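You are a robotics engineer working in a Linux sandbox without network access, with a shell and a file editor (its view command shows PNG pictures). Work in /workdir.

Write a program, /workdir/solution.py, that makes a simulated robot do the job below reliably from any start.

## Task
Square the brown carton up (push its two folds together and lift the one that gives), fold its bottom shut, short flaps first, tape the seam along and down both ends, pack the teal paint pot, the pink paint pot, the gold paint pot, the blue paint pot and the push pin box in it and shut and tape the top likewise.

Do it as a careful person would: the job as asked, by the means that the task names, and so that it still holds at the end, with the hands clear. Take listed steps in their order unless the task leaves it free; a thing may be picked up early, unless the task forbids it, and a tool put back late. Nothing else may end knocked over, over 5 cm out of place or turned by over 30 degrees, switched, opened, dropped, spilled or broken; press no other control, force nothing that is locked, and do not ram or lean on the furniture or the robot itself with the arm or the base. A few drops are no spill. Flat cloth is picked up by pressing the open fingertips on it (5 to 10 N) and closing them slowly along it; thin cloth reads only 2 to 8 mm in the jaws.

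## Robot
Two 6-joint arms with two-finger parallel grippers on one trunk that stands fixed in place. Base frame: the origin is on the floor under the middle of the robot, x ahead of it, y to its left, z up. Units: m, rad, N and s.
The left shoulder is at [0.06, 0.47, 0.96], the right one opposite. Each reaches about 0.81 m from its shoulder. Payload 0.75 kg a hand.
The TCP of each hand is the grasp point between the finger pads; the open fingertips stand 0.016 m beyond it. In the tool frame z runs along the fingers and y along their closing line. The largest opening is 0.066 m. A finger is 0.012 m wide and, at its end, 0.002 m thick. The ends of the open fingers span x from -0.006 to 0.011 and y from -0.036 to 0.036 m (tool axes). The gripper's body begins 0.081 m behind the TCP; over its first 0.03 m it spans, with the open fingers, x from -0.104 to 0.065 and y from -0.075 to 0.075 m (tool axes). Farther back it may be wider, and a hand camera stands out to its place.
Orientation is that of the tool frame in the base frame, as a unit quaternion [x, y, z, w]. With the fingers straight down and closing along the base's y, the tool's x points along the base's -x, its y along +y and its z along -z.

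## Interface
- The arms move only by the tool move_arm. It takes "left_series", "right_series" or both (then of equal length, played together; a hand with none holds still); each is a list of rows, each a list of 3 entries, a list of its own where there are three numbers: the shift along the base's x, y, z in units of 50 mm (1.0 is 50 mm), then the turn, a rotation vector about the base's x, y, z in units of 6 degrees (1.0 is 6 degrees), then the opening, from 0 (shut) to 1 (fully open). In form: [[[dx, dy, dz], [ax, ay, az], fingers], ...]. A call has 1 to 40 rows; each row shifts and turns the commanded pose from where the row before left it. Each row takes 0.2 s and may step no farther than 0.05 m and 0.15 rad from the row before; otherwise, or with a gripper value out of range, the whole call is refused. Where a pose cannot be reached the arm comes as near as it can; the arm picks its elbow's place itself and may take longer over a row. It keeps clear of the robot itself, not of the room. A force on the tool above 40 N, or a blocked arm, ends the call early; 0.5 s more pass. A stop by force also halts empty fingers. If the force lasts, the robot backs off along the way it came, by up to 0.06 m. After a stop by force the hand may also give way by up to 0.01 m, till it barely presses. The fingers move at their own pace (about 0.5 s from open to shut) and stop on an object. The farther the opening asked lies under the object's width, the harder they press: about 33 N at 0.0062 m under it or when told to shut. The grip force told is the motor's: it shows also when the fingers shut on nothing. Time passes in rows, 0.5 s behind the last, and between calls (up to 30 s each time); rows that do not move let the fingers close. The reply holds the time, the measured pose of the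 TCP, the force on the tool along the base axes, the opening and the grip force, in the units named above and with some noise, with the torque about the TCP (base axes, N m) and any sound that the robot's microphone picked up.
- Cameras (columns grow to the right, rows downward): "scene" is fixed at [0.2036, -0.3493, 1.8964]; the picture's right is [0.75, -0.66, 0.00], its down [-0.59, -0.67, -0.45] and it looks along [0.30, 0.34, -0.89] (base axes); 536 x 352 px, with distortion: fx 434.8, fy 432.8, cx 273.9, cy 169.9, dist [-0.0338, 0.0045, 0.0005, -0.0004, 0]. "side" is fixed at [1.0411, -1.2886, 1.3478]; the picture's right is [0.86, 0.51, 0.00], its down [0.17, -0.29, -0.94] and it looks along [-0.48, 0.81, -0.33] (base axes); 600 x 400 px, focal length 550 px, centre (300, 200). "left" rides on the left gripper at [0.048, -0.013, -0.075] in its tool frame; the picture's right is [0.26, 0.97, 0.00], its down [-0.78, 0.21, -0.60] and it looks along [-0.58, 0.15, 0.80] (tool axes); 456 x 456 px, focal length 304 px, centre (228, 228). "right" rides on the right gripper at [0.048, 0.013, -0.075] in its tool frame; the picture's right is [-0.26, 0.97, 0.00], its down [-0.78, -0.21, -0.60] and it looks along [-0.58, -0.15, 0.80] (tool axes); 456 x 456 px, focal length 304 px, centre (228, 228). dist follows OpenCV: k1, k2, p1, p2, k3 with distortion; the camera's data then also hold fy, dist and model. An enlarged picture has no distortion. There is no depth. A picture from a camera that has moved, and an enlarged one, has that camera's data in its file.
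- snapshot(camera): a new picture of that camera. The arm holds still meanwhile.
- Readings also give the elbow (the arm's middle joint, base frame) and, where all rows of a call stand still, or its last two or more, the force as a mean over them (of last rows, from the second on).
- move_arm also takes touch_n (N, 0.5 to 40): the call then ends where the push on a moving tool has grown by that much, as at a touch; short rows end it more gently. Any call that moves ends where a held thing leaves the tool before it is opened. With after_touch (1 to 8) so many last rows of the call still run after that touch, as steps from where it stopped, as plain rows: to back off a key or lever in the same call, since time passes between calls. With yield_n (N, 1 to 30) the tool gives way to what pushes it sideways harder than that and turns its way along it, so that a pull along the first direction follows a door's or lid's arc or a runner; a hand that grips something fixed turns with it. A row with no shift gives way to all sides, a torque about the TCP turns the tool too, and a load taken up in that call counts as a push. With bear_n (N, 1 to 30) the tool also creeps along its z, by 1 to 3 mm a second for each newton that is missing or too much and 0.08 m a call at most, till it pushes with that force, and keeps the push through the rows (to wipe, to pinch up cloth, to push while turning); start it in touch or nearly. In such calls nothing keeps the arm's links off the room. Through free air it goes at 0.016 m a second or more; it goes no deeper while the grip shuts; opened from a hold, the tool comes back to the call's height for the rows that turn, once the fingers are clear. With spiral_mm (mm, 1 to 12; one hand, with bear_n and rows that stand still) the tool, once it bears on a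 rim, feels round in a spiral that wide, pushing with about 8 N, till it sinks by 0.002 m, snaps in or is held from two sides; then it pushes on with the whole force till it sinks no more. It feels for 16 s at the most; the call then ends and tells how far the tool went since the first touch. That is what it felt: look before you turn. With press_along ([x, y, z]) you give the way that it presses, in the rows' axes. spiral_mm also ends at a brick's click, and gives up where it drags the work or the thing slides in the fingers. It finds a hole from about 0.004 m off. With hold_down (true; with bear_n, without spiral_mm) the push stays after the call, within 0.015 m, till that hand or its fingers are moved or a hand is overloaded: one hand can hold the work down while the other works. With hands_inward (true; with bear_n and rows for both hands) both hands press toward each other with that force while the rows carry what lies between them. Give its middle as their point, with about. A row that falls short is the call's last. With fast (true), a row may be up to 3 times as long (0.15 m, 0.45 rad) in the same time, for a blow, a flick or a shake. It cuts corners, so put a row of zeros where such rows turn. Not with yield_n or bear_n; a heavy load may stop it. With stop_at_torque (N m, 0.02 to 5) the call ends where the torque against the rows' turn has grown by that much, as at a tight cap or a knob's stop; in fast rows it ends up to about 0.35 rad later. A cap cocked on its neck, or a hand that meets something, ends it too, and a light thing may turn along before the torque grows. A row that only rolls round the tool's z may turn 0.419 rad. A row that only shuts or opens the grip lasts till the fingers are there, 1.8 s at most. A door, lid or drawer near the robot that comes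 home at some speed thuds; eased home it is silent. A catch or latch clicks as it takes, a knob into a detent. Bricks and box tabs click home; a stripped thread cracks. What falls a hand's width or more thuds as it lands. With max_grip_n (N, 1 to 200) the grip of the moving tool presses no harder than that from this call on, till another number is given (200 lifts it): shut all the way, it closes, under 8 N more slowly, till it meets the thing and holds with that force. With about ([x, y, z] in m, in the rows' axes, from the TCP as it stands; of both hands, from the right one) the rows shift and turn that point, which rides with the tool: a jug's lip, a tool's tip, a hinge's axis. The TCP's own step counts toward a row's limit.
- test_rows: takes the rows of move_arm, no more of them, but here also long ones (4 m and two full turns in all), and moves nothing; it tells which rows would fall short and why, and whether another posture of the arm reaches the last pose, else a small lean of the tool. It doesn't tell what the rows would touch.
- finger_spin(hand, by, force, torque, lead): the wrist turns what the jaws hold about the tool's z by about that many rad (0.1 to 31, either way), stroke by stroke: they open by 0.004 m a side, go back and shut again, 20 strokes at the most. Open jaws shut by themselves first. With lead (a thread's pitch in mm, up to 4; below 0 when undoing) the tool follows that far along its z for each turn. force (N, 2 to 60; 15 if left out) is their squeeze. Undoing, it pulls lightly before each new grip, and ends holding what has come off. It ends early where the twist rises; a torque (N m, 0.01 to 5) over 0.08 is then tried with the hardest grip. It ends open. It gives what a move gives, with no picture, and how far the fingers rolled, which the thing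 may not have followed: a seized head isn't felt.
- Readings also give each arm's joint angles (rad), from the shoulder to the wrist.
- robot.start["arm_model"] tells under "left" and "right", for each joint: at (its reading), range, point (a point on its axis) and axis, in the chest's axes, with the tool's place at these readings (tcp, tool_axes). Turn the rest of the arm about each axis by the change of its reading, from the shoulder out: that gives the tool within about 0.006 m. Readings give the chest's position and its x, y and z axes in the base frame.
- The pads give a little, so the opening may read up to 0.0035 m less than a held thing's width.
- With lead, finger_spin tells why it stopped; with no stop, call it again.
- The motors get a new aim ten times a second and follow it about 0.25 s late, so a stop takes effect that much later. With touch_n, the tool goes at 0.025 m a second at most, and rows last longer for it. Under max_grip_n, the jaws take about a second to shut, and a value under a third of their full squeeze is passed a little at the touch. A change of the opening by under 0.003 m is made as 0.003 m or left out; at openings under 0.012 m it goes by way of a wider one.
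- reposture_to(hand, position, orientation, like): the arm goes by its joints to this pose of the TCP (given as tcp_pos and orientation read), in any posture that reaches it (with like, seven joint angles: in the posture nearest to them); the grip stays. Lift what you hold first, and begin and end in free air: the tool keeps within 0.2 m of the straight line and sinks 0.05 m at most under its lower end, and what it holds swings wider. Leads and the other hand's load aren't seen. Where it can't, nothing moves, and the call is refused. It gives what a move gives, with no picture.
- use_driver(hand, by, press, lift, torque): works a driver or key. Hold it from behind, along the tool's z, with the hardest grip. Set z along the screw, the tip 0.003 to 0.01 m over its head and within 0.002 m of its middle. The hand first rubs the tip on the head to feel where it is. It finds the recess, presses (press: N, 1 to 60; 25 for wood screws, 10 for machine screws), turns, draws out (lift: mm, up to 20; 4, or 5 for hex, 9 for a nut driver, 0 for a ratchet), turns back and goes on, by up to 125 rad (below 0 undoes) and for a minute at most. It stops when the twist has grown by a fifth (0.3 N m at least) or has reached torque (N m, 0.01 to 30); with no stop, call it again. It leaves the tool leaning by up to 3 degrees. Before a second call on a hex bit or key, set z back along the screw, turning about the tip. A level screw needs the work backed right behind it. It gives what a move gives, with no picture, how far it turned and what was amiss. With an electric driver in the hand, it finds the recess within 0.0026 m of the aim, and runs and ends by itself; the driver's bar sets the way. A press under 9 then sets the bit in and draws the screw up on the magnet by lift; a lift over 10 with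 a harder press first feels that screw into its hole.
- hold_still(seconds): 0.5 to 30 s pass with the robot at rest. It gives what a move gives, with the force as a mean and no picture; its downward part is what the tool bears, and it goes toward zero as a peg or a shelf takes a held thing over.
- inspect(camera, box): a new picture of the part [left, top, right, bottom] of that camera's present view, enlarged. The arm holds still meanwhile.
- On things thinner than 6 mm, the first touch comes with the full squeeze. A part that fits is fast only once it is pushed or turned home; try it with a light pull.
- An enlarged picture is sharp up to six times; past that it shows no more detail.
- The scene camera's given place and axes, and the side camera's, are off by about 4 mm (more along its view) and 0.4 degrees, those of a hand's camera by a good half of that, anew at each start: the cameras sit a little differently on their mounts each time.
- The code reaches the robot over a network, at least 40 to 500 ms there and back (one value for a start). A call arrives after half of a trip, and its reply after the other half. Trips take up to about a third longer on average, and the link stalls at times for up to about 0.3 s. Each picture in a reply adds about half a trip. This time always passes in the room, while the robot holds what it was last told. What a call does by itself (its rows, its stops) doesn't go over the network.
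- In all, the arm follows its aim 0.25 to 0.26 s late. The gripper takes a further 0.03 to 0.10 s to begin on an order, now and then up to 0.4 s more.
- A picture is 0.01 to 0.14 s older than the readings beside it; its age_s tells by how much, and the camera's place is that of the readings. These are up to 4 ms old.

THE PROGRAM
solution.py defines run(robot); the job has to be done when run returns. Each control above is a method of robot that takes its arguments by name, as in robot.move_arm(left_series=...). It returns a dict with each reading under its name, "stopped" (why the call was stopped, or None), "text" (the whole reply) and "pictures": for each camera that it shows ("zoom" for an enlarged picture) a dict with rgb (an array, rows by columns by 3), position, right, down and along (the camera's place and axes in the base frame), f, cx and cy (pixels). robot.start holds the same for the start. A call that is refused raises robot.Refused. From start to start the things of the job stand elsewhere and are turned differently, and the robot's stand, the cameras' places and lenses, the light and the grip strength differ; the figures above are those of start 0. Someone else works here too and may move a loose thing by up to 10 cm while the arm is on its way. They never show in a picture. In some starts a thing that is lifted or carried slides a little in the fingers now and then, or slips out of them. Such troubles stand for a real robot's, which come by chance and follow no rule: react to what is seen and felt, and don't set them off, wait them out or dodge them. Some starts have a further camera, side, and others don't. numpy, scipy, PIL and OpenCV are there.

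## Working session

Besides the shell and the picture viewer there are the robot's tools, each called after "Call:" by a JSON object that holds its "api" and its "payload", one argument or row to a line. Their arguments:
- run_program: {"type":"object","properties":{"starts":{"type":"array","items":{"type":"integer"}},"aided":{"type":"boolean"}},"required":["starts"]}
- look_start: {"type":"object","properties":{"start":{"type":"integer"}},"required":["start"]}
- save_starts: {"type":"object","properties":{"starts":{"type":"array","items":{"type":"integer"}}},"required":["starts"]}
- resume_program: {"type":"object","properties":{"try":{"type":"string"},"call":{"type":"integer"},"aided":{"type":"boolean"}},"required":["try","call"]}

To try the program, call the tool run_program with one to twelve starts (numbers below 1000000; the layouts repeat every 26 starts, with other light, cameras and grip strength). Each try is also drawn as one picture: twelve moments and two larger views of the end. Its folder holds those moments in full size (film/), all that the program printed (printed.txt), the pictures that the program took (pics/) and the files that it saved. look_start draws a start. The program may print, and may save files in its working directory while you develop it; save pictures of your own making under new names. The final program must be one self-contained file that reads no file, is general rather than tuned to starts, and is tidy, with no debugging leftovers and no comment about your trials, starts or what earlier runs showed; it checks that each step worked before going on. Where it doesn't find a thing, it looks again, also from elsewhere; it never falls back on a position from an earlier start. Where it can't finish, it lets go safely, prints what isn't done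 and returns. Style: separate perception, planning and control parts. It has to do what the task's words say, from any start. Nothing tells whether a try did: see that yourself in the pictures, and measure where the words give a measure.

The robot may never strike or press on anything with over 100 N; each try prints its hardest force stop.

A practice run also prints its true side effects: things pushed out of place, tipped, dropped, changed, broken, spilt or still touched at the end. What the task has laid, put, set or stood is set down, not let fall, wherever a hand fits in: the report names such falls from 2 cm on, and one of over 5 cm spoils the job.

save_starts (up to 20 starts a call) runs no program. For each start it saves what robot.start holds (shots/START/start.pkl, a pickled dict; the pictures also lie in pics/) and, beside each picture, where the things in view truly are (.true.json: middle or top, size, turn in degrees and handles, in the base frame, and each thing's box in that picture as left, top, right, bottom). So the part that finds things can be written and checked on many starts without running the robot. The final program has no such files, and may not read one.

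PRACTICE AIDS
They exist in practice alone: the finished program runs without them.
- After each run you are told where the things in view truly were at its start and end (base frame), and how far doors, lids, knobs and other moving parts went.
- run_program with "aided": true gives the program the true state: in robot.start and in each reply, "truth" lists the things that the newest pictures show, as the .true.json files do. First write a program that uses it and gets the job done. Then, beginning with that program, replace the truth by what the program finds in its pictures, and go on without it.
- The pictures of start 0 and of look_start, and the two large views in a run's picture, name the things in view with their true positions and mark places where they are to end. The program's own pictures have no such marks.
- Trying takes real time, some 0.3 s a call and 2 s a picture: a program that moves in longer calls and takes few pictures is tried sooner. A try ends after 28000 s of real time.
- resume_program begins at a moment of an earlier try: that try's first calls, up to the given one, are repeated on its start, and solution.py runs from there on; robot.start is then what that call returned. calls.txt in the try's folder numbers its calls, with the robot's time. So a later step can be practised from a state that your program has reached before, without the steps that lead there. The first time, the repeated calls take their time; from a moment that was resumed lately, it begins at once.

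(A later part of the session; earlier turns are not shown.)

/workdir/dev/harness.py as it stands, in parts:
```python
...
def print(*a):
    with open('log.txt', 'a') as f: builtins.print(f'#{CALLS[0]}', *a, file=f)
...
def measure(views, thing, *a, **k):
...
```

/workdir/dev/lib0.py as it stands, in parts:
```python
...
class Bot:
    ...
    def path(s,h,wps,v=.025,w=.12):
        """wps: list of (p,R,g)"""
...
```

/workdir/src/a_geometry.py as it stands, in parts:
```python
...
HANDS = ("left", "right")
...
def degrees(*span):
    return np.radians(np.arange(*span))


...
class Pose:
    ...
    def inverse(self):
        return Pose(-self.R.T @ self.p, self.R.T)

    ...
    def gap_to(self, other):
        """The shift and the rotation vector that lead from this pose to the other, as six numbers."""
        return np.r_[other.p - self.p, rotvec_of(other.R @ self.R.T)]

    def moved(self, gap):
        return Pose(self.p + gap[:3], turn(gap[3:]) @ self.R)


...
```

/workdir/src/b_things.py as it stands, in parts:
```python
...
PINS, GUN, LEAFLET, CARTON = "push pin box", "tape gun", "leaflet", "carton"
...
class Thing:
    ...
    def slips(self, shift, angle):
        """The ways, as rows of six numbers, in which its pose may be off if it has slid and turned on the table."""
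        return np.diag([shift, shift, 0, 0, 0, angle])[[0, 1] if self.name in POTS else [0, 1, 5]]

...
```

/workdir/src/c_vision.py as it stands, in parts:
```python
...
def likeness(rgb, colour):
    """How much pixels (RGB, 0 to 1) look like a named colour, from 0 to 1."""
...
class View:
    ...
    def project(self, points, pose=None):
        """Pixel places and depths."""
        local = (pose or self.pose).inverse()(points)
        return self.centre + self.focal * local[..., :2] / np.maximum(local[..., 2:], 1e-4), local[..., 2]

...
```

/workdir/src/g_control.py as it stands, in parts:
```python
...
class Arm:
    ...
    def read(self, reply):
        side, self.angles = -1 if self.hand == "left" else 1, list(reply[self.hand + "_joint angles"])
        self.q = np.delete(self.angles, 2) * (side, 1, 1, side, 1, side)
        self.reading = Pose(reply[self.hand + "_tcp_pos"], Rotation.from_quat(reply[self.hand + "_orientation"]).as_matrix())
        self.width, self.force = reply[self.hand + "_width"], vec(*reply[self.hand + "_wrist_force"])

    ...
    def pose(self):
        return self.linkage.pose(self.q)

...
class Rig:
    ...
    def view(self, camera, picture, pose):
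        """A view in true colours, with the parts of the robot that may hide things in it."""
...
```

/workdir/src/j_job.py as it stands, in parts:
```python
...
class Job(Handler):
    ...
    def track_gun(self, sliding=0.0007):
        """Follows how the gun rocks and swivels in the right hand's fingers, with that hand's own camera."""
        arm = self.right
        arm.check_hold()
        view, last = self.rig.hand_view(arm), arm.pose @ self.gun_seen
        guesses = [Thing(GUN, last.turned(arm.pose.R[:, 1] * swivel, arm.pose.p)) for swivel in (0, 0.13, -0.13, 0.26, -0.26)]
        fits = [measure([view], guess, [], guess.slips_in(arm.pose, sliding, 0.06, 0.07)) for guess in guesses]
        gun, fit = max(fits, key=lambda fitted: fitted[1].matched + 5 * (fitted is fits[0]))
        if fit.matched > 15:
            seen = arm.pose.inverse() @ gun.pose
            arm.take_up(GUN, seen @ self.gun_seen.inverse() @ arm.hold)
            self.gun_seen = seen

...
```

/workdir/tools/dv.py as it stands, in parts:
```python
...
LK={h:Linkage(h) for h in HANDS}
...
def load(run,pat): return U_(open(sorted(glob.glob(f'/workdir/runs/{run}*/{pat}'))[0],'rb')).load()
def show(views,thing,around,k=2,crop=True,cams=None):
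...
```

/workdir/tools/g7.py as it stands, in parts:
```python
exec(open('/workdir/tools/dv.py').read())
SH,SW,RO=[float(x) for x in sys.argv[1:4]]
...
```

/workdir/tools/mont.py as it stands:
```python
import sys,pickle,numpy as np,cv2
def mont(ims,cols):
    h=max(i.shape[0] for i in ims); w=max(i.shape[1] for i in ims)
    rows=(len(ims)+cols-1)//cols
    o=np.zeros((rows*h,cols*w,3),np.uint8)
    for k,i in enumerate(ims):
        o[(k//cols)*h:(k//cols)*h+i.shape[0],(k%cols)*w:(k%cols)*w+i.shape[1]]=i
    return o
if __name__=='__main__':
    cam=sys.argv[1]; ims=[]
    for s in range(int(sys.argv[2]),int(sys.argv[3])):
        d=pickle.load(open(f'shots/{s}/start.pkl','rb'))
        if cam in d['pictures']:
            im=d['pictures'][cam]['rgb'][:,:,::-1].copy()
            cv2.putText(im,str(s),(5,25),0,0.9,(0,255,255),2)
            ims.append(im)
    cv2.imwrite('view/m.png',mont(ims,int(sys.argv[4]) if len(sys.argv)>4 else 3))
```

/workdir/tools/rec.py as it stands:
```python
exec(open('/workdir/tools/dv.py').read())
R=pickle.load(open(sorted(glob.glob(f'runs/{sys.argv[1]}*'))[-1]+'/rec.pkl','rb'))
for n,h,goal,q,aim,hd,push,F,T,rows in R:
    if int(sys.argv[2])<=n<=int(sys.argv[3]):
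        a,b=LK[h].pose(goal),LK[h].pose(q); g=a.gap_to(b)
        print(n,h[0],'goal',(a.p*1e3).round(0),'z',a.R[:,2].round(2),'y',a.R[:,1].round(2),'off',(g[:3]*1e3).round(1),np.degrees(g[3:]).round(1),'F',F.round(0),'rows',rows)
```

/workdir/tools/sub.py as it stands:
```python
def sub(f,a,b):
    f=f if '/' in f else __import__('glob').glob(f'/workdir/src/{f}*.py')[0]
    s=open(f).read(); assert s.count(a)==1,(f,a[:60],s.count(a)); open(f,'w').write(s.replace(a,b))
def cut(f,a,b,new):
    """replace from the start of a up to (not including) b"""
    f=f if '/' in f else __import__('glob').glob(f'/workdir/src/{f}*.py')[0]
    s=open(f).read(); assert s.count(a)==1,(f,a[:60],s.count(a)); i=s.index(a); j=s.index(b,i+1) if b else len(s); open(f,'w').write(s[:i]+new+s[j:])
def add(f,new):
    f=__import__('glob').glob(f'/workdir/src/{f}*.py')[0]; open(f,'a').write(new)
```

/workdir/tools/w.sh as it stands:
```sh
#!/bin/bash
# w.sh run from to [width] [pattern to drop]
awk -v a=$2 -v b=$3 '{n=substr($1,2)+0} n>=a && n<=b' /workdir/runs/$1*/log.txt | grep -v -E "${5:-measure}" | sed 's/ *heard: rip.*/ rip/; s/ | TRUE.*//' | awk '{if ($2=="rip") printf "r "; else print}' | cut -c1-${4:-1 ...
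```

```bash
cd /workdir; cat src/g_control.py; sed -n 1,110p src/e_planning.py
```

```text
# ======================================================================================
# Control: moving the arms and taking pictures
# ======================================================================================

FRICTION = vec(0.0052, 0.0108, 0.0075, 0.0022, 0.0017, 0.006)     # how far each joint trails its command
SOFTNESS = vec(0.010, 0.005, 0.005, 0.017, 0.012, 0.02)           # how far each joint gives, in rad per N m
ROW_SHIFT, ROW_TURN = 0.05, rad(6)
NO_PUSH = np.zeros(3)


class Blocked(Trouble):
    """A move ended early."""


def camera_pose(picture):
    return Pose(picture["position"], np.column_stack([picture["right"], picture["down"], picture["along"]]))


class Arm:
    """One arm: its readings, what it was last told, and how to tell it so that it gets where it should.

    `push` is the force that it is to exert at the point `contact` of the tool. `held` names what it holds and `hold`
    is that thing's pose in the tool frame; the balls `load` fill it, and its `weight` hangs at the point `centre`.
    """

    def __init__(self, hand, start):
        self.hand = hand
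        self.nominal = self.linkage = Linkage(hand)
        self.read(start)
        self.mount = self.reading.inverse() @ camera_pose(start["pictures"][hand])
        self.opening = min(self.width, FULL_OPENING)
        self.unload()
        self.rest()

    def unload(self):
        self.held, self.hold, self.load = None, None, NO_LOAD
        self.weight, self.centre, self.contact = 0.0, np.zeros(3), UP * FINGERTIP

    def take_up(self, name, hold):
        self.held, self.hold, self.load = name, hold, filling(Thing(name, hold).boxes())
        if name == GUN:
            self.weight, self.centre, self.contact = GUN_WEIGHT, hold(GUN_CENTRE), hold(ROLLER)

    def check_hold(self):
        if not fits_in(self.held, self.width):
            raise Trouble(f"the {self.held} is not in the {self.hand} hand")

    def read(self, reply):
        side, self.angles = -1 if self.hand == "left" else 1, list(reply[self.hand + "_joint angles"])
        self.q = np.delete(self.angles, 2) * (side, 1, 1, side, 1, side)
        self.reading = Pose(reply[self.hand + "_tcp_pos"], Rotation.from_quat(reply[self.hand + "_orientation"]).as_matrix())
        self.width, self.force = reply[self.hand + "_width"], vec(*reply[self.hand + "_wrist_force"])

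    def rest(self):
        """Makes the arm's present place its goal."""
        self.goal, self.driven = self.q, self.q
        self.heading, self.bias, self.push = np.zeros(6), np.zeros(6), NO_PUSH
        self.aim = self.aims_for([self.q], NO_PUSH)[0]

    @property
    def pose(self):
        return self.linkage.pose(self.q)

    @property
    def target(self):
        return self.linkage.pose(self.goal)

    @property
    def balls(self):
        return self.linkage.balls(self.q, self.width, self.load)

    def missing(self, way):
        """How far the point of contact trails its goal along a way, and the force that would make up for that."""
        lag = (self.target(self.contact) - self.pose(self.contact)) @ unit(way)
        return lag, lag / (SOFTNESS @ self.linkage.torques(self.goal, unit(way), self.target(self.contact)) ** 2)

    def aims_for(self, track, push):
        """The poses to command along a joint track while the push changes evenly, allowing for sag and friction."""
        aims = []
        for self.goal, self.push in zip(track, np.linspace(self.push, push, len(track) + 1)[1:]):
            tool = self.nominal.pose(self.goal)
            torques = (self.nominal.torques(self.goal, self.push, tool(self.contact))
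                       + self.nominal.torques(self.goal, UP * self.weight, tool(self.centre)))
            driven = self.goal + SOFTNESS * torques
            self.heading, self.driven = np.clip(self.heading + (driven - self.driven) / 0.003, -1, 1), driven
            aims.append(self.nominal.pose(driven - self.nominal.sag(self.goal) + FRICTION * self.heading + self.bias))
        return aims

    def rows_for(self, aims):
        rows = []
        for aim in aims:
            gap, self.aim = self.aim.gap_to(aim), aim
            rows.append([(gap[:3] / ROW_SHIFT).tolist(), (gap[3:] / ROW_TURN).tolist(), self.opening / FULL_OPENING])
        return rows


class Rig:
    """The robot's two arms and its cameras."""

    def __init__(self, robot):
        self.robot, self.sounds = robot, []
        self.arms = {hand: Arm(hand, robot.start) for hand in HANDS}
        self.left, self.right = (self.arms[hand] for hand in HANDS)
        self.scene, self.scene_error, self.gains = robot.start["pictures"]["scene"], np.zeros(6), {}

    def other(self, arm):
        return self.left if arm is self.right else self.right

    def spread(self):
        """How much farther apart the hands are than they were sent."""
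        return np.linalg.norm(self.right.pose.p - self.left.pose.p) - np.linalg.norm(self.right.target.p - self.left.target.p)

    def call(self, name, **arguments):
        try:
            reply = getattr(self.robot, name)(**arguments)
        except self.robot.Refused as refusal:
            raise Trouble(f"{name} was refused: {refusal}")
        for arm in self.arms.values():
            if arm.hand + "_tcp_pos" in reply:
                arm.read(reply)
        self.sounds += [line for line in reply["text"].splitlines() if line.startswith("heard")]
        return reply

    def anchor(self):
        """Makes the robot's aims known, at the start and after a stop, by sending the arms to where they are."""
        for arm in self.arms.values():
            arm.rest()
            self.call("reposture_to", hand=arm.hand, position=arm.aim.p.tolist(), like=arm.angles,
                      orientation=Rotation.from_matrix(arm.aim.R).as_quat().tolist())

    def play(self, tracks, pushes=None, **options):
        """Plays joint tracks of equal length, one for each arm that moves, ending with the given pushes."""
        aims = {arm: [arm.aim] + arm.aims_for(track, (pushes or {}).get(arm, arm.push)) for arm, track in tracks.items()}
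        rows = {arm: [] for arm in aims}
        for i in range(1, len(next(iter(aims.values())))):
            gaps = {arm: poses[i - 1].gap_to(poses[i]) for arm, poses in aims.items()}
            parts = max(len(between(poses[i - 1], poses[i], 0.048, 0.145)) for poses in aims.values())
            for arm, poses in aims.items():
                rows[arm] += arm.rows_for([poses[i - 1].moved(gaps[arm] * (k + 1) / parts) for k in range(parts)])
        for first in range(0, len(next(iter(rows.values()))), 40):
            reply = self.call("move_arm", **{arm.hand + "_series": r[first:first + 40] for arm, r in rows.items()}, **options)
            short = [f"{key}: {value}" for key, value in reply.items() if "out of reach" in key]
            if reply["stopped"] or short:
                self.anchor()
                raise Blocked(reply["stopped"] or short[0])

    def follow(self, ways, step=0.015, step_angle=0.08, pushes=None):
        """Moves arms together on straight ways through their poses, of which each has equally many."""
        ways = {arm: [arm.target] + list(poses) for arm, poses in ways.items()}
        fine = {arm: [] for arm in ways}
        for i in range(1, len(next(iter(ways.values())))):
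            parts = max(len(between(poses[i - 1], poses[i], step, step_angle)) for poses in ways.values())
            for arm, poses in ways.items():
                gap = poses[i - 1].gap_to(poses[i])
                fine[arm] += [poses[i - 1].moved(gap * (k + 1) / parts) for k in range(parts)]
        tracks = {arm: arm.linkage.joints(poses) for arm, poses in fine.items()}
        for arm, track in tracks.items():
            if not (joint_margin(track).min() > -0.035 and np.abs(np.diff([arm.goal, *track], axis=0)).max() < 2.5):
                raise Trouble(f"the {arm.hand} arm cannot follow that way")
        self.play(tracks, pushes)

    def shift(self, arm, by, step=0.015):
        self.follow({arm: [arm.target.shifted(by)]}, step)

    def press(self, pushes, rows=4):
        """Changes the arms' pushes where they stand."""
        self.play({arm: [arm.goal] * rows for arm in pushes}, pushes)

    def bear(self, pushes, farthest=0.03):
        """Lets arms go on along their pushes until they truly exert them. Gives how far each went."""
        starts = {arm: arm.target.p for arm in pushes}
        self.press(pushes)
        for _ in range(8):
            ahead = {arm: max((arm.pose.p - arm.target.p) @ unit(push), 0) for arm, push in pushes.items()}
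            if max(ahead.values()) < 0.0015:
                break
            if any(np.linalg.norm(arm.target.p - start) > farthest for arm, start in starts.items()):
                raise Trouble("a hand met nothing to press on")
            self.follow({arm: [arm.target.shifted(unit(push) * ahead[arm])] for arm, push in pushes.items()}, 0.005)
        return {arm: arm.target.p - start for arm, start in starts.items()}

    def touch_down(self, arm):
        """Lowers a hand by small steps until it trails them, as it has met something, and rests it there."""
        free, force = arm.missing(-UP)[0], arm.force[2]
        for _ in range(14):
            self.shift(arm, -UP * 0.002)
            lag = arm.missing(-UP)[0]
            if lag > max(free, 0) + 0.003 or lag > free + 0.001 and arm.force[2] > force + 18:
                return self.follow({arm: [arm.target.shifted(UP * lag)]}, pushes={arm: -UP})
        raise Trouble("a hand met nothing to rest on")

    def drive(self, poses, ways, most):
        """Moves arms to poses against a resistance, pushing along some ways as hard as it takes. Gives the worst lag."""
        forces = {arm: np.linalg.norm(arm.push) for arm in poses}
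        self.follow({arm: [pose] for arm, pose in poses.items()}, 0.006, pushes={arm: unit(ways[arm]) * forces[arm] for arm in poses})
        for _ in range(4):
            lacks = {arm: arm.missing(ways[arm]) for arm in poses}
            worst = max(abs(lag) for lag, _ in lacks.values())
            changed = {arm: np.clip(forces[arm] + 0.8 * lack, 0, most) for arm, (_, lack) in lacks.items()}
            if worst < 0.0035 or all(abs(changed[arm] - forces[arm]) < 0.5 for arm in poses):
                break
            forces = changed
            self.press({arm: unit(ways[arm]) * forces[arm] for arm in poses}, 3)
        return worst

    def settle(self, *arms, within=0.0015):
        """Corrects arms in free air until they are where they were sent."""
        for _ in range(3):
            gaps = {arm: arm.pose.gap_to(arm.target) * (1, 1, 1, 0.1, 0.1, 0.1) for arm in arms}
            off = [arm for arm in arms if np.abs(gaps[arm]).max() > within]
            if not off:
                return
            for arm in off:
                error = arm.goal - arm.q
                arm.bias = np.clip(arm.bias + error * (error * arm.heading > 0), -0.03, 0.03)
                arm.heading = np.where(np.abs(error) > 0.002, np.sign(error), arm.heading)
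            self.play({arm: [arm.goal] for arm in off})

    def grip(self, openings, force=200):
        """Opens or shuts grippers where they stand."""
        for arm, opening in openings.items():
            arm.opening = opening
        self.play({arm: [arm.goal] * 2 for arm in openings}, max_grip_n=force)

    def wait(self, seconds):
        self.call("hold_still", seconds=seconds)

    def view(self, camera, picture, pose):
        """A view in true colours, with the parts of the robot that may hide things in it."""
        middles, radii = (np.concatenate(part) for part in zip(*(arm.linkage.balls(arm.q, arm.width) for arm in self.arms.values())))
        apart = np.linalg.norm(middles - pose.p, axis=1) > radii + 0.012
        hiding = middles[apart], radii[apart]
        if self.gains.get(camera) is None:
            self.gains[camera] = white_balance(View(picture, pose, hiding))
        return View(picture, pose, hiding, 1.0 if self.gains[camera] is None else self.gains[camera], 0.004 * (camera in HANDS))

    def hand_view(self, arm):
        picture = self.call("snapshot", camera=arm.hand)["pictures"][arm.hand]
        return self.view(arm.hand, picture, arm.pose @ arm.mount.moved(arm.linkage.camera_error))

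    def scene_view(self, middle=None, radius=0.0):
        """The scene camera's whole picture, or an enlarged part round a point."""
        whole = View(self.scene, camera_pose(self.scene).moved(self.scene_error))
        low, high = np.zeros(2), whole.size
        if middle is not None:
            pixel, depth = whole.project(middle)
            reach = max(radius * whole.focal / depth, 30)
            low, high = np.clip(pixel - reach, 0, whole.size - 40), np.clip(pixel + reach, 40, whole.size)
        picture = self.call("inspect", camera="scene", box=[int(v) for v in (*low, *high)])["pictures"]["zoom"]
        return self.view("scene", picture, camera_pose(picture).moved(self.scene_error))


# ======================================================================================
# Planning: where an arm may go
# ======================================================================================

def between(start, end, step=0.02, step_angle=0.1):
    """Poses on the straight way from one pose (left out) to another."""
    gap = start.gap_to(end)
    count = max(1, math.ceil(max(np.linalg.norm(gap[:3]) / step, np.linalg.norm(gap[3:]) / step_angle) - 1e-6))
    return [start.moved(gap * (i + 1) / count) for i in range(count)]


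def through(poses, step=0.02, step_angle=0.1):
    """Poses on the straight ways through a row of poses."""
    return [poses[0]] + [p for a, b in zip(poses, poses[1:]) for p in between(a, b, step, step_angle)]


def ball_gap(one, other):
    """The least distance between two sets of balls (middles, radii); the middles may have leading axes."""
    squares = ((one[0] ** 2).sum(-1)[..., :, None] + (other[0] ** 2).sum(-1)[..., None, :]
               - 2 * one[0] @ np.swapaxes(other[0], -1, -2))
    return (np.sqrt(np.maximum(squares, 0)) - one[1][:, None] - other[1]).min((-1, -2))


class World:
    """What is known of the table and the things on it."""

    def __init__(self):
        self.table, self.things, self.packed = USUAL_TABLE, {}, set()

    def __getitem__(self, name):
        return self.things[name]

    def put(self, thing):
        """Notes where a thing is. What is packed goes along with the carton."""
        for name in self.packed if thing.name == CARTON else ():
            self.things[name] = self[name].changed(thing.pose @ self[CARTON].pose.inverse() @ self[name].pose)
        self.things[thing.name] = thing
        return thing

    def boxes(self, *without):
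        table = Box.between("table", Pose(), (0.1, -1, self.table - 0.2), (1.2, 1, self.table))
        return [DECK, table] + [box for name, thing in self.things.items() if name not in without
                                for box in thing.boxes() if box.name not in without]


class Room:
    """What one arm, with its opening and its load, has to keep clear of.

    The fingers and the load may meet the boxes whose names are in `touching`.
    """

    def __init__(self, linkage, opening, boxes, other_arm=None, load=NO_LOAD, touching=()):
        self.linkage, self.opening, self.load, self.other_arm = linkage, opening, load, other_arm
        self.boxes = Boxes(boxes)
        self.touched = np.array([box.name in touching for box in self.boxes.list], bool)

    def carrying(self, load):
        room = copy.copy(self)
        room.load = load
        return room

    def balls(self, q):
        return self.linkage.balls(q, self.opening, self.load)

    def clearance(self, q):
        """The least gap at each set of joint readings."""
        middles, radii = self.balls(q)
        gaps = self.boxes.distance(middles) - radii[:, None]
        gaps[..., :FINGER_BALLS + len(self.load), self.touched] = np.inf
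        least = gaps.min((-1, -2))
        hand, upper = FINGER_BALLS + len(self.load) + len(PALM_BALLS), len(UPPER_ARM_BALLS)
        least = np.minimum(least, ball_gap((middles[..., :hand, :], radii[:hand]), (middles[..., -upper:, :], radii[-upper:])))
        if self.other_arm is not None:
            least = np.minimum(least, ball_gap((middles, radii), self.other_arm) - 0.005)
        return least


class Route:
    """A search for a clear way between two sets of joint angles."""

    WEIGHT = vec(1.0, 1.0, 0.8, 0.45, 0.45, 0.3)

    def __init__(self, room, start, goal, margin=0.035):
        self.room, self.start, self.goal, self.margin = room, start, goal, margin
        self.ends = [(q, float(room.clearance(q)) - 0.002) for q in (start, goal)]
        self.random = np.random.default_rng(0)

    @staticmethod
    def span(a, b):
        return np.linalg.norm((a - b) * Route.WEIGHT, axis=-1)

    def is_clear(self, a, b):
        """Near the two ends less than the full margin will do, as they may lie close to things."""
        q = np.linspace(a, b, int(self.span(a, b) / 0.035) + 2)
        needed = np.minimum.reduce([np.full(len(q), self.margin)] + [gap + 0.06 * self.span(q, end) for end, gap in self.ends])
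        return all(np.all(self.room.clearance(q[k::3]) >= needed[k::3]) for k in range(min(3, len(q))))

    def find(self):
        if self.is_clear(self.start, self.goal):
            return [self.start, self.goal]
        trees = [[(self.start, None)], [(self.goal, None)]]
        low = np.maximum(np.minimum(self.start, self.goal) - 0.7, SAFE_LOW)
        high = np.minimum(np.maximum(self.start, self.goal) + 0.7, SAFE_HIGH)
        for attempt in range(1500):
            growing, waiting = trees[attempt % 2], trees[1 - attempt % 2]
            if not self.grow(growing, self.random.uniform(low, high), self.random.uniform(0.08, 0.5)):
                continue
            if self.grow(waiting, growing[-1][0], np.inf):
```

```bash
cd /workdir; PYTHONPATH=tools python3 - <<'E'
from sub import *
sub('j',"""        gun, fit = max(fits, key=lambda fitted: fitted[1].matched + 5 * (fitted is fits[0]))
        if fit.matched > 15:
""","""        gun, fit = max(fits, key=lambda fitted: fitted[1].matched)
        if fit.matched <= max(fits[0][1].matched + 5, 25):
            gun, fit = fits[0]
        if fit.matched > 15:
""")
E
tools/w.sh 131_start12 28 75 190 'xxx'; sed -n 28,60p runs/131_start12/calls.txt | cut -c1-200; ls runs/131_start12; cat runs/131_start12/printed.txt | tail -5
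```

```text
#33 calibrated: 99% of 1008 edge points agree
#34    measure share 1.00 of 18 EST leaflet 665.5 54.3 741.6 yaw 6.8 TRUE ([0.757, 0.064, 0.873], -83.0, 0, False)
#34    measure share 0.94 of 34 EST teal paint pot 507.9 253.4 741.6 yaw 0.0 TRUE ([0.507, 0.253, 0.76], -64.0, 0, True)
#34    measure share 0.88 of 34 EST pink paint pot 594.5 364.2 741.6 yaw 0.0 TRUE ([0.592, 0.364, 0.76], -87.0, 0, True)
#34    measure share 1.00 of 34 EST gold paint pot 693.6 -235.7 741.6 yaw 0.0 TRUE ([0.694, -0.236, 0.76], -105.0, 0, True)
#34    measure share 1.00 of 34 EST blue paint pot 653.8 -323.6 741.6 yaw 0.0 TRUE ([0.654, -0.324, 0.76], -105.0, 0, True)
#34    measure share 0.88 of 8 EST push pin box 385.4 261.6 741.6 yaw -56.6 TRUE ([0.383, 0.262, 0.757], -58.0, 0, True)
#34    measure share 0.77 of 103 EST tape gun 439.5 -403.8 770.6 yaw 5.3 TRUE ([0.438, -0.404, 0.769], 7.0, 0, True)
#34 done: finding the things cpu 4
#34 == checkpoint surveyed
#37    measure share 0.94 of 34 EST teal paint pot 507.8 253.3 741.6 yaw 0.0 TRUE ([0.507, 0.253, 0.76], -64.0, 0, True)
#37    measure share 0.85 of 34 EST pink paint pot 594.2 364.0 741.6 yaw 0.0 TRUE ([0.592, 0.364, 0.76], -87.0, 0, True)
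#37    measure share 1.00 of 34 EST gold paint pot 693.8 -235.4 741.6 yaw 0.0 TRUE ([0.694, -0.236, 0.76], -105.0, 0, True)
#37    measure share 1.00 of 34 EST blue paint pot 653.5 -323.3 741.6 yaw 0.0 TRUE ([0.654, -0.324, 0.76], -105.0, 0, True)
#37    measure share 1.00 of 8 EST push pin box 385.0 261.1 741.6 yaw -57.0 TRUE ([0.383, 0.262, 0.757], -58.0, 0, True)
#37    measure share 1.00 of 8 EST push pin box 384.9 260.1 741.6 yaw -54.7 TRUE ([0.383, 0.262, 0.757], -58.0, 0, True)
#37    measure share 0.79 of 104 EST tape gun 439.2 -403.7 770.6 yaw 4.8 TRUE ([0.438, -0.404, 0.769], 7.0, 0, True)
#37 > shift_item push pin box 
#40    measure share 0.72 of 64 EST push pin box 379.4 263.4 741.6 yaw -57.7 TRUE ([0.383, 0.262, 0.757], -58.0, 0, True)
#46 trouble with setting the push pin box aside: the push pin box is not in the left hand
#46 > back_off 
#54    measure share 0.00 of 14 EST push pin box 379.4 263.4 741.6 yaw -57.7 TRUE ([0.313, 0.289, 0.765], -66.0, 90, True)
#54    measure share 0.43 of 14 EST push pin box 320.4 297.6 741.6 yaw -35.1 TRUE ([0.313, 0.289, 0.765], -66.0, 90, True)
#55    measure share 0.00 of 14 EST push pin box 379.4 263.4 741.6 yaw -57.7 TRUE ([0.313, 0.289, 0.765], -66.0, 90, True)
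#55    measure share 0.43 of 14 EST push pin box 320.3 297.6 741.6 yaw -35.1 TRUE ([0.313, 0.289, 0.765], -66.0, 90, True)
#55 > search push pin box
#56    measure share 0.50 of 8 EST push pin box 318.1 296.4 741.6 yaw -32.1 TRUE ([0.313, 0.289, 0.765], -66.0, 90, True)
#56 > take_stock 
#58 stock EST corner 2.4  front 427.2 8.2 745.0 yaw -85.8
#58 > shift_item push pin box 
#61    measure share 0.08 of 64 EST push pin box 317.8 296.5 741.6 yaw -31.7 TRUE ([0.313, 0.289, 0.765], -66.0, 90, True)
#61    measure share 0.27 of 64 EST push pin box 309.0 284.4 741.6 yaw -33.6 TRUE ([0.313, 0.289, 0.765], -66.0, 90, True)
#63    measure share 0.58 of 12 EST push pin box 317.9 295.8 741.6 yaw -31.6 TRUE ([0.313, 0.289, 0.765], -66.0, 90, True)
#63    measure share 0.67 of 12 EST push pin box 316.9 297.7 741.6 yaw -31.4 TRUE ([0.313, 0.289, 0.765], -66.0, 90, True)
#63 > search push pin box
#64    measure share 0.50 of 8 EST push pin box 318.3 296.3 741.6 yaw -32.1 TRUE ([0.313, 0.289, 0.765], -66.0, 90, True)
#70 trouble with setting the push pin box aside: the push pin box is not in the left hand
#70 > back_off 
28 98.3 s move_arm
29 98.5 s snapshot
30 104.8 s move_arm
31 105.0 s snapshot
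32 113.0 s move_arm
33 113.2 s inspect
34 114.4 s inspect
35 117.4 s move_arm
36 118.7 s move_arm
37 118.8 s inspect
38 119.3 s inspect
39 126.1 s move_arm
40 126.2 s snapshot
41 127.3 s move_arm
42 129.3 s move_arm
43 130.2 s move_arm
44 131.1 s move_arm
45 131.9 s move_arm
46 134.8 s move_arm
47 136.3 s move_arm
48 137.6 s move_arm
49 139.1 s move_arm
50 140.2 s move_arm
51 141.8 s move_arm
52 148.4 s move_arm
53 150.1 s move_arm
54 150.3 s inspect
55 150.6 s inspect
56 150.9 s inspect
57 151.3 s inspect
58 151.7 s inspect
59 152.0 s inspect
60 158.1 s move_arm
calls.txt
cp_surveyed_34.pkl
film
film.png
log.txt
pics
printed.txt
rec.pkl
solution.py
```

```bash
cd /workdir; ls runs/131_start12/pics | grep png | tr '\n' ' '; python3 tools/rec.py 131_start12 39 47 2>&1 | cut -c1-170 | head -20; python3 - <<'E'
import sys,glob; sys.path.insert(0,'tools')
from mont import mont
import cv2
f=sorted(glob.glob('runs/131_start12/pics/*.png'))
f=[x for x in f if 38<=int(x.split('/')[-1][:3])<=70]
ims=[]
for x in f[:9]:
    im=cv2.imread(x); im=cv2.resize(im,(456,int(456*im.shape[0]/im.shape[1]))); cv2.putText(im,x.split('/')[-1],(3,14),0,.5,(0,255,255)); ims.append(im)
cv2.imwrite('view/m.png',mont(ims,3))
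E
```

```text
000_left.png 000_right.png 000_scene.png 000_side.png 001_zoom.png 007_zoom.png 011_left.png 015_left.png 018_left.png 021_left.png 024_left.png 030_right.png 033_right.png 035_right.png 039_right.png 042_right.png 045_zoom.png 046_zoom.png 049_zoom.png 050_zoom.png 054_left.png 070_zoom.png 071_zoom.png 072_zoom.png 073_zoom.png 074_zoom.png 075_zoom.png 078_left.png 080_zoom.png 081_zoom.png 098_zoom.png 099_zoom.png 100_zoom.png 101_zoom.png 102_zoom.png 103_zoom.png 105_left.png 108_zoom.png 109_zoom.png 125_zoom.png 126_zoom.png 127_zoom.png 128_zoom.png 129_zoom.png 130_zoom.png 132_left.png 135_zoom.png 136_zoom.png 153_zoom.png 154_zoom.png 155_zoom.png 156_zoom.png 157_zoom.png 39 l goal [383. 252. 847.] z [ 0.01 -0.07 -1.  ] y [ 0.63 -0.78  0.06] off [ 0.7 -0.2 -1.1] [-0.   0.1  0.3] F [ 1. -0.  4.] rows 30
41 l goal [377. 253. 847.] z [ 0.01 -0.07 -1.  ] y [ 0.61 -0.79  0.06] off [ 1.2 -0.6  0.1] [-0.1 -0.1 -0. ] F [ 6. -4. -2.] rows 1
42 l goal [379. 255. 772.] z [ 0.01 -0.06 -1.  ] y [ 0.62 -0.78  0.06] off [12.5 -8.3 17.5] [-1.7 -2.9 -0.7] F [ 3. -0. 25.] rows 7
43 l goal [379. 255. 772.] z [ 0.01 -0.06 -1.  ] y [ 0.62 -0.78  0.06] off [ -9.2   5.6 -13.8] [1.4 2.  0. ] F [ 3. -0.  8.] rows 1
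44 l goal [379. 255. 772.] z [ 0.01 -0.06 -1.  ] y [ 0.62 -0.78  0.06] off [ -9.2   5.6 -13. ] [1.3 2.  0. ] F [ 2. -1. -3.] rows 1
45 l goal [379. 255. 772.] z [ 0.01 -0.06 -1.  ] y [ 0.62 -0.78  0.06] off [-2.6  1.6 -2.6] [ 0.5  0.5 -0.2] F [-1.  0. -4.] rows 1
46 l goal [379. 255. 772.] z [ 0.01 -0.06 -1.  ] y [ 0.62 -0.78  0.06] off [-1.8  0.1 -0.5] [ 0.1  0.3 -0.5] F [-1.  2. -3.] rows 2
47 l goal [379. 255. 772.] z [ 0.01 -0.06 -1.  ] y [ 0.62 -0.78  0.06] off [-1.1 -0.4 -0.1] [-0.   0.2 -0.5] F [ 0.  0. -3.] rows 4
47 r goal [ 302. -615. 1049.] z [ 0.01  0.05 -1.  ] y [0.08 1.   0.05] off [ 1.3 -2.2 -1.2] [ 0.1  0.4 -0.3] F [-1.  2.  0.] rows 4
```

View /workdir/view/m.png

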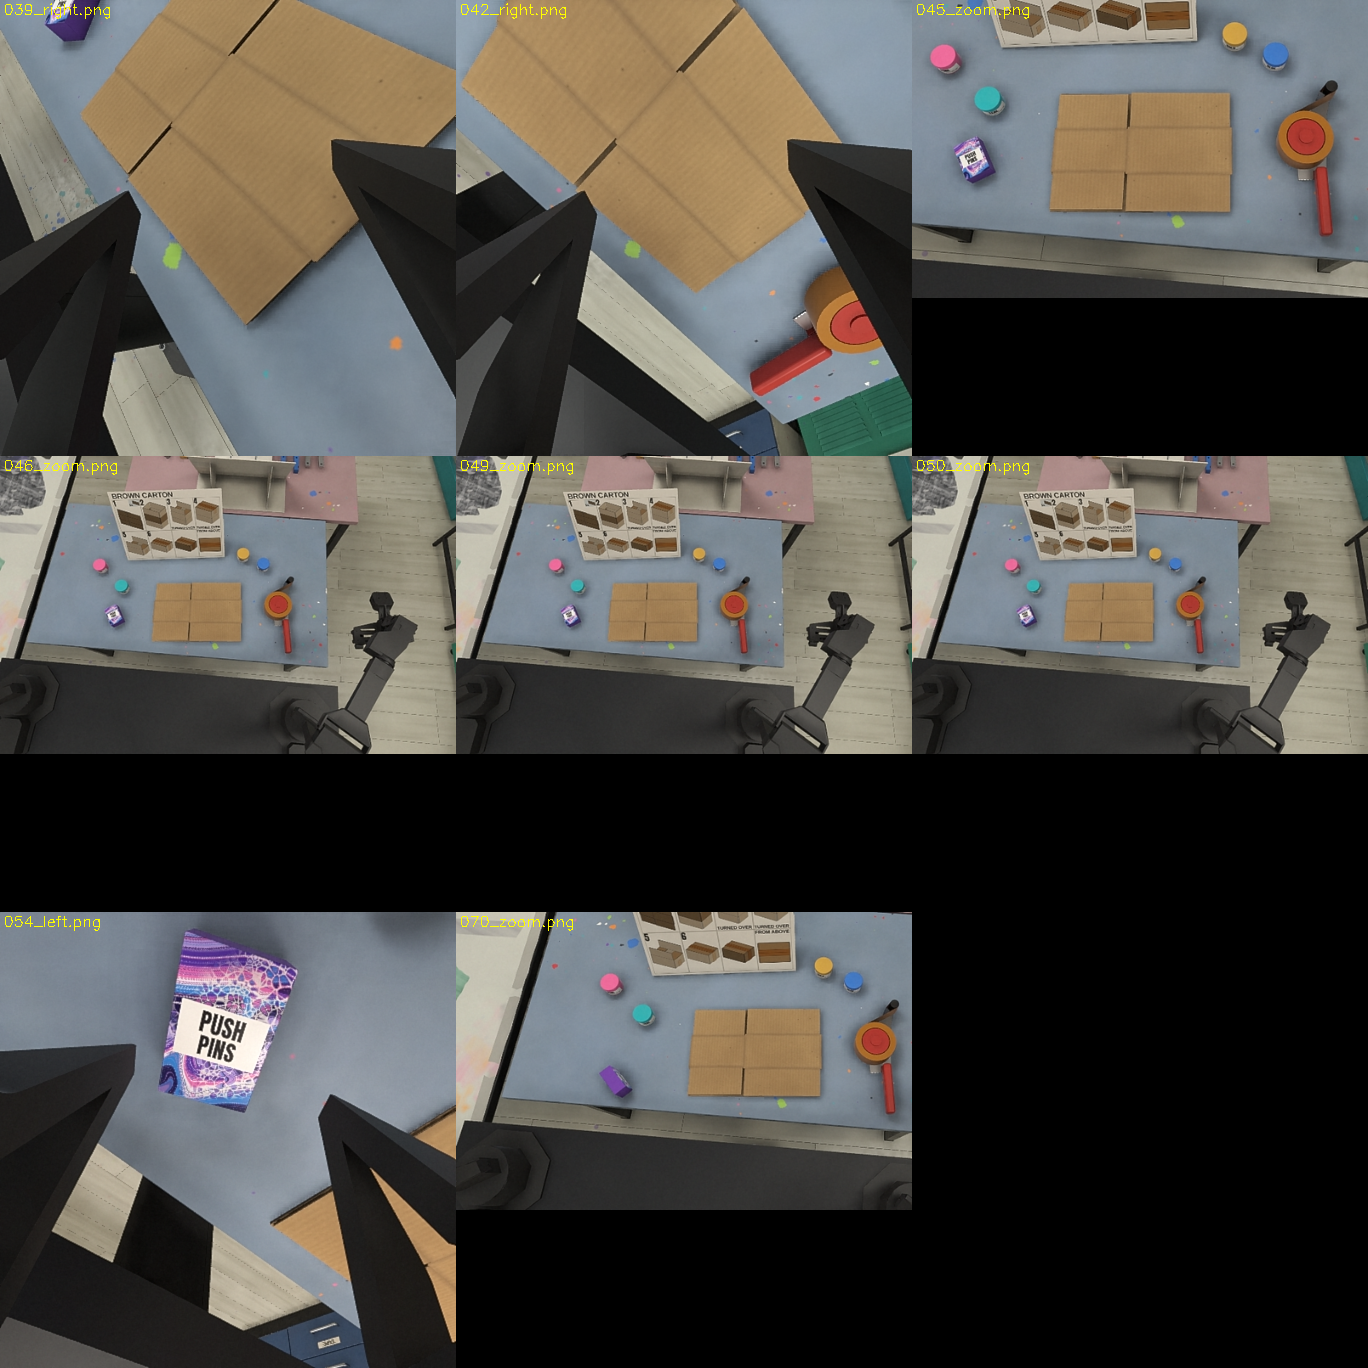

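```bash
cd /workdir; cat > /tmp/p.py <<'E'
exec(open('tools/dv.py').read())
job,T=load('131_start12','cp_surveyed*')
R=pickle.load(open('runs/131_start12/rec.pkl','rb'))
r=[x for x in R if x[0]==39][0]
arm=job.left; arm.q=r[3]; arm.width=.066
j=json.load(open('runs/131_start12/pics/054_left.json')); print(j.keys())
pic={'rgb':cv2.imread('runs/131_start12/pics/054_left.png')[...,::-1],'f':j.get('f',304),'cx':228,'cy':228}
v=job.rig.view('left',pic,arm.pose@arm.mount.moved(arm.linkage.camera_error))
th=job.world[PINS]; print(th.pose.p, arm.linkage.camera_error, job.rig.gains)
t,fit=measure([v],th,[],th.slips(.008,.08)); print(t.pose.p,np.degrees(t.pose.yaw),fit.share,fit.seen)
im=show([v],t,[],2,False)[0]
for y in (-.033,.033):
  for x in (-.006,.006):
    px=v.project(arm.pose((x,y,.016)))[0]; cv2.circle(im,tuple(int(a*2) for a in px),3,(0,255,255),-1)
px=v.project(t.pose([(x,y,z) for x in (-.025,.025) for y in (-.0375,.0375) for z in (0,.034)]))[0]
for p in px: cv2.circle(im,tuple(int(a*2) for a in p),3,(255,255,255),-1)
cv2.imwrite('view/m.png',np.hstack([im[:640],cv2.resize(np.uint8(likeness(v.rgb,'purple')*255),None,fx=2,fy=2)[:640,200:700,None].repeat(3,2)]))
for k in (41,42,43,44,45,46):
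    r=[x for x in R if x[0]==k][0]; print(k, t.pose.inverse()(arm.linkage.pose(r[3])((0,0,.016)))*1e3, t.pose.inverse()(arm.linkage.pose(r[2])((0,0,.016)))*1e3)
E
OMP_NUM_THREADS=1 python3 /tmp/p.py
```

```text
dict_keys(['position', 'right', 'down', 'along', 'f', 'cx', 'cy', 'age_s'])
[0.385 0.262 0.742] [-0.001 -0.002  0.    -0.    -0.001  0.001] {'scene': array([1.01 , 1.027, 1.073]), 'left': array([1.046, 1.088, 1.137]), 'right': array([1.109, 1.109, 1.147])}
[0.379 0.263 0.742] -57.70731520019396 0.71875 64
41 [ 1.168 -2.373 88.089] [ 0. -3. 88.]
42 [14.741  3.444 29.952] [-0. -3. 13.]
43 [-10.353  -7.937  -0.317] [-0. -3. 13.]
44 [-10.348  -7.934   0.427] [-0. -3. 13.]
45 [-2.899 -4.255 10.483] [-0. -3. 13.]
46 [-1.149 -4.51  12.529] [-0. -3. 13.]
```

View /workdir/view/m.png

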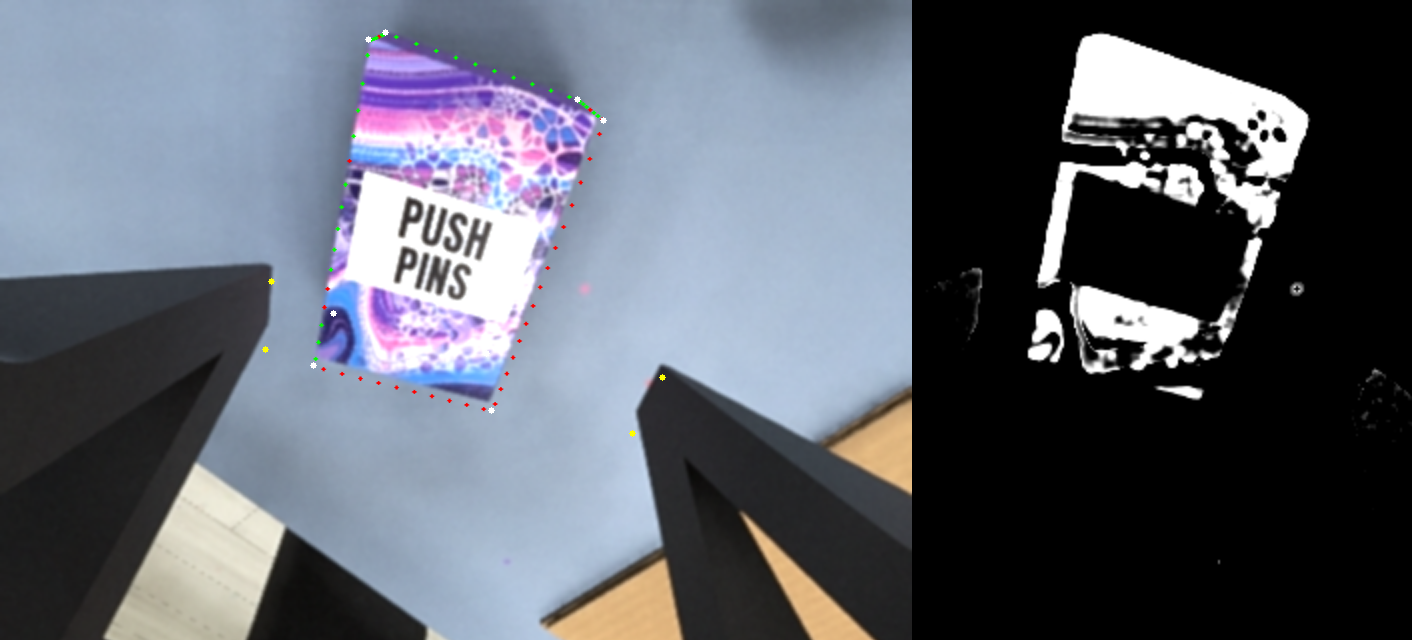

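```bash
cd /workdir; cat > /tmp/p.py <<'E'
exec(open('tools/dv.py').read())
out=[]
for d in sorted(glob.glob('runs/131_*')+glob.glob('runs/12[0-9]_*')):
    if not os.path.exists(d+'/rec.pkl'): continue
    R=pickle.load(open(d+'/rec.pkl','rb'))
    for h in HANDS:
        r=[x for x in R if x[1]==h]
        for a,b in zip(r,r[1:]):
            if b[9]==1 and np.allclose(a[2],b[2]) and not np.any(b[6]) and not np.any(a[6]):
                g=LK[h].pose(a[2]).gap_to(LK[h].pose(a[3])); out.append((np.linalg.norm(g[:3])*1e3,d[5:],a[0],h,a[9],g[:3]*1e3))
out.sort(key=lambda x:-x[0]); print(len(out), np.percentile([o[0] for o in out],[50,90,99]))
for o in out[:16]: print(f'{o[0]:.1f}',*o[1:5],o[5].round())
E
OMP_NUM_THREADS=1 python3 /tmp/p.py; cat tools/stock.py
```

```text
1910 [3.063 5.807 9.766]
23.0 131_start12 42 left 7 [13. -8. 17.]
17.5 131_start12 43 left 1 [ -9.   6. -14.]
16.9 131_start12 44 left 1 [ -9.   6. -13.]
15.4 131_start11 540 left 1 [ -6.  -1. -14.]
14.9 120_start13 465 left 13 [ 6. -2. 13.]
14.1 131_start11 484 left 1 [ -4.   0. -13.]
12.7 120_start13 450 left 9 [ 4. -1. 12.]
12.4 120_start8 187 left 1 [ -2.   5. -11.]
12.4 120_start13 609 left 9 [ 6. -4. 10.]
11.0 128_start3 522 right 9 [ 4.  0. 10.]
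10.9 120_start7 605 right 9 [-5. -4. -9.]
10.9 131_start11 666 right 1 [ -1.  -2. -11.]
10.6 131_start30 593 right 1 [-0.  5. 10.]
10.5 120_start7 80 left 1 [-3.  3. -9.]
10.5 120_start13 463 left 1 [ 4. -2.  9.]
10.4 120_start7 603 right 1 [-4. -3. -9.]
exec(open('/workdir/tools/dv.py').read())
from PIL import Image
def pic(path):
    j=json.load(open(path[:-4]+'.json')); j['rgb']=np.array(Image.open(path).convert('RGB')); return j
for run,pat,pics in (('131_start6','lag_*.pkl',(245,246,247,248)),('131_start31','lag_*.pkl',(239,240,241,242))):
    job,T=load(run,pat)
    P=[pic(glob.glob(f'/workdir/runs/{run}/pics/{n}_zoom.png')[0]) for n in pics]
    if run=='131_start6': print({k:v for k,v in P[0].items() if k!='rgb'})
    def sv(middle=None,radius=0,P=P,job=job):
        p=P[0] if radius>.25 else P[1]
        return View(p,camera_pose(p).moved(job.rig.scene_error),gain=job.rig.gains['scene'])
    job.rig.scene_view=sv; job.park=lambda *a:None
    _m=measure
    def measure(*a,**k):
        t,f=_m(*a,**k)
        if V: print('  ',f'{f.share:.2f} {f.matched}/{f.seen}',t.pose.p,f'yaw {math.degrees(t.pose.yaw):.0f} corner {math.degrees(t.corner):.0f}',{w[0]:round(math.degrees(a)) for (w,e),a in t.flaps.items() if e==t.upper_end})
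        return t,f
    V=len(sys.argv)>1; t0=time.time()
    try: job.take_stock(); print('OK')
    except Trouble as e: print(e)
    measure=_m; t=job.carton
    print(run,round(time.time()-t0,1),t.wall_frame('front').p,f'yaw {math.degrees(t.pose.yaw):.0f} corner {math.degrees(t.corner):.0f}',{w[0]:round(math.degrees(a)) for (w,e),a in t.flaps.items() if e==t.upper_end})
```

```bash
cd /workdir; python3 tools/rec.py 131_start11 536 543 | cut -c1-150;  tools/w.sh 131_start11 530 550 110 | head; python3 tools/rec.py 131_start11 480 487 | cut -c1-150; python3 tools/rec.py 128_start3 520 526 | cut -c1-150; python3 tools/rec.py 131_start30 590 596 | cut -c1-150
```

```text
536 l goal [384. -35. 978.] z [-0.04 -0.5  -0.87] y [ 1.    0.05 -0.07] off [-1.2 -6.4 -0.7] [-0.3 -0.1 -0.1] F [ 0. -1.  2.] rows 28
539 l goal [384. -35. 978.] z [-0.04 -0.5  -0.87] y [ 1.    0.05 -0.07] off [-1.5 -6.4 -0.9] [-0.2 -0.  -0.4] F [ 2. -4.  2.] rows 1
540 l goal [384. -35. 978.] z [-0.04 -0.5  -0.87] y [ 1.    0.05 -0.07] off [ -5.8  -1.4 -14.2] [ 0.9  0.9 -0.6] F [  9. -12.   0.] rows 1
541 l goal [384. -35. 978.] z [-0.04 -0.5  -0.87] y [ 1.    0.05 -0.07] off [-0.1  2.5 -3.6] [0.2 0.3 0.3] F [ 4. -5. -2.] rows 1
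542 l goal [384. -35. 978.] z [-0.04 -0.5  -0.87] y [ 1.    0.05 -0.07] off [1.8 1.5 2.4] [-0.  -0.2  0.3] F [-6.  9. -2.] rows 1
543 l goal [387. -35. 788.] z [-0.02 -0.49 -0.87] y [ 0.99  0.08 -0.07] off [ 0.6 -0.9  4.1] [ 0.1  0.1 -0.3] F [-4.  3.  3.] rows 13
#535 > nudge pink paint pot
480 l goal [356. -36. 980.] z [-0.3  -0.49 -0.82] y [ 0.89 -0.46 -0.05] off [-1.3 -4.1 -0.5] [-0.2  0.2 -0.3] F [-4.  7. -2.] rows 3
483 l goal [356. -36. 980.] z [-0.29 -0.49 -0.82] y [ 0.89 -0.46 -0.05] off [-0.8 -4.3 -0.4] [-0.3  0.1 -0.4] F [ 3. -2.  1.] rows 1
484 l goal [356. -36. 980.] z [-0.29 -0.49 -0.82] y [ 0.89 -0.46 -0.05] off [ -4.3   0.3 -13.4] [ 1.4  1.5 -0.2] F [  8. -11.   1.] rows 1
485 l goal [356. -36. 980.] z [-0.29 -0.49 -0.82] y [ 0.89 -0.46 -0.05] off [-1.4  0.4 -4.6] [0.7 0.1 0. ] F [ 2. -4. -4.] rows 1
486 l goal [356. -36. 980.] z [-0.29 -0.49 -0.82] y [ 0.89 -0.46 -0.05] off [-0.6  1.1 -0. ] [ 0.3 -0.2 -0.1] F [ 3. -4. -4.] rows 1
487 l goal [358. -37. 847.] z [-0.28 -0.49 -0.82] y [ 0.9  -0.44 -0.05] off [3.8 3.2 3.5] [-0.  -0.8  0.3] F [1. 0. 2.] rows 9
520 r goal [424.  38. 971.] z [ 0.2   0.36 -0.91] y [-0.87  0.49  0.  ] off [ 1.8  0.4 -2.3] [-0.3  0.1  0.1] F [ 9. 12.  1.] rows 1
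521 r goal [424.  38. 971.] z [ 0.2   0.36 -0.91] y [-0.87  0.49  0.  ] off [3.  0.4 2.6] [ 0.5 -0.4 -0.1] F [ 9. 12.  0.] rows 1
522 r goal [424.  38. 838.] z [ 0.2   0.36 -0.91] y [-0.87  0.49  0.  ] off [ 3.7  0.1 10.4] [ 1.1 -1.  -0.3] F [-0.  2.  3.] rows 9
523 r goal [424.  38. 838.] z [ 0.2   0.36 -0.91] y [-0.87  0.49  0.  ] off [-0.2 -1.5 -5.3] [-0.2  0.  -0. ] F [-7. -9.  1.] rows 1
524 r goal [424.  38. 838.] z [ 0.2   0.36 -0.91] y [-0.87  0.49  0.  ] off [0.1 2.2 0.4] [ 0.2 -0.   0.1] F [-2. -4. -2.] rows 1
525 r goal [424.  38. 838.] z [ 0.2   0.36 -0.91] y [-0.87  0.49  0.  ] off [ 0.2  1.4 -0.4] [ 0.  -0.2  0.3] F [ 6.  8. -2.] rows 1
526 r goal [425.  38. 781.] z [ 0.2   0.36 -0.91] y [-0.87  0.49  0.  ] off [-0.8  1.1  0.3] [ 0.2 -0.4  0.2] F [-0. -0.  4.] rows 8
592 r goal [380.  39. 969.] z [ 0.06  0.39 -0.92] y [-1.   -0.   -0.06] off [-2.4  0.2 -1.4] [ 0.2 -0.4  0.2] F [ 0.  1. -2.] rows 1
593 r goal [380.  39. 969.] z [ 0.06  0.39 -0.92] y [-1.   -0.   -0.06] off [-0.3  4.5  9.6] [ 1.5 -0.8 -0.2] F [ -7. -10.  -3.] rows 1
594 r goal [380.  39. 969.] z [ 0.06  0.39 -0.92] y [-1.   -0.   -0.06] off [-0.2  1.2  1.2] [ 0.3  0.  -0.1] F [0. 1. 2.] rows 1
595 r goal [377.  39. 779.] z [ 0.05  0.39 -0.92] y [-1.   -0.03 -0.06] off [1.9 0.2 0.1] [ 0.5  0.  -0.1] F [0. 1. 2.] rows 13
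596 r goal [377.  39. 779.] z [ 0.05  0.39 -0.92] y [-1.   -0.03 -0.06] off [ 1.8 -0.8 -1.5] [ 0.3 -0.  -0.2] F [2. 1. 2.] rows 1
```

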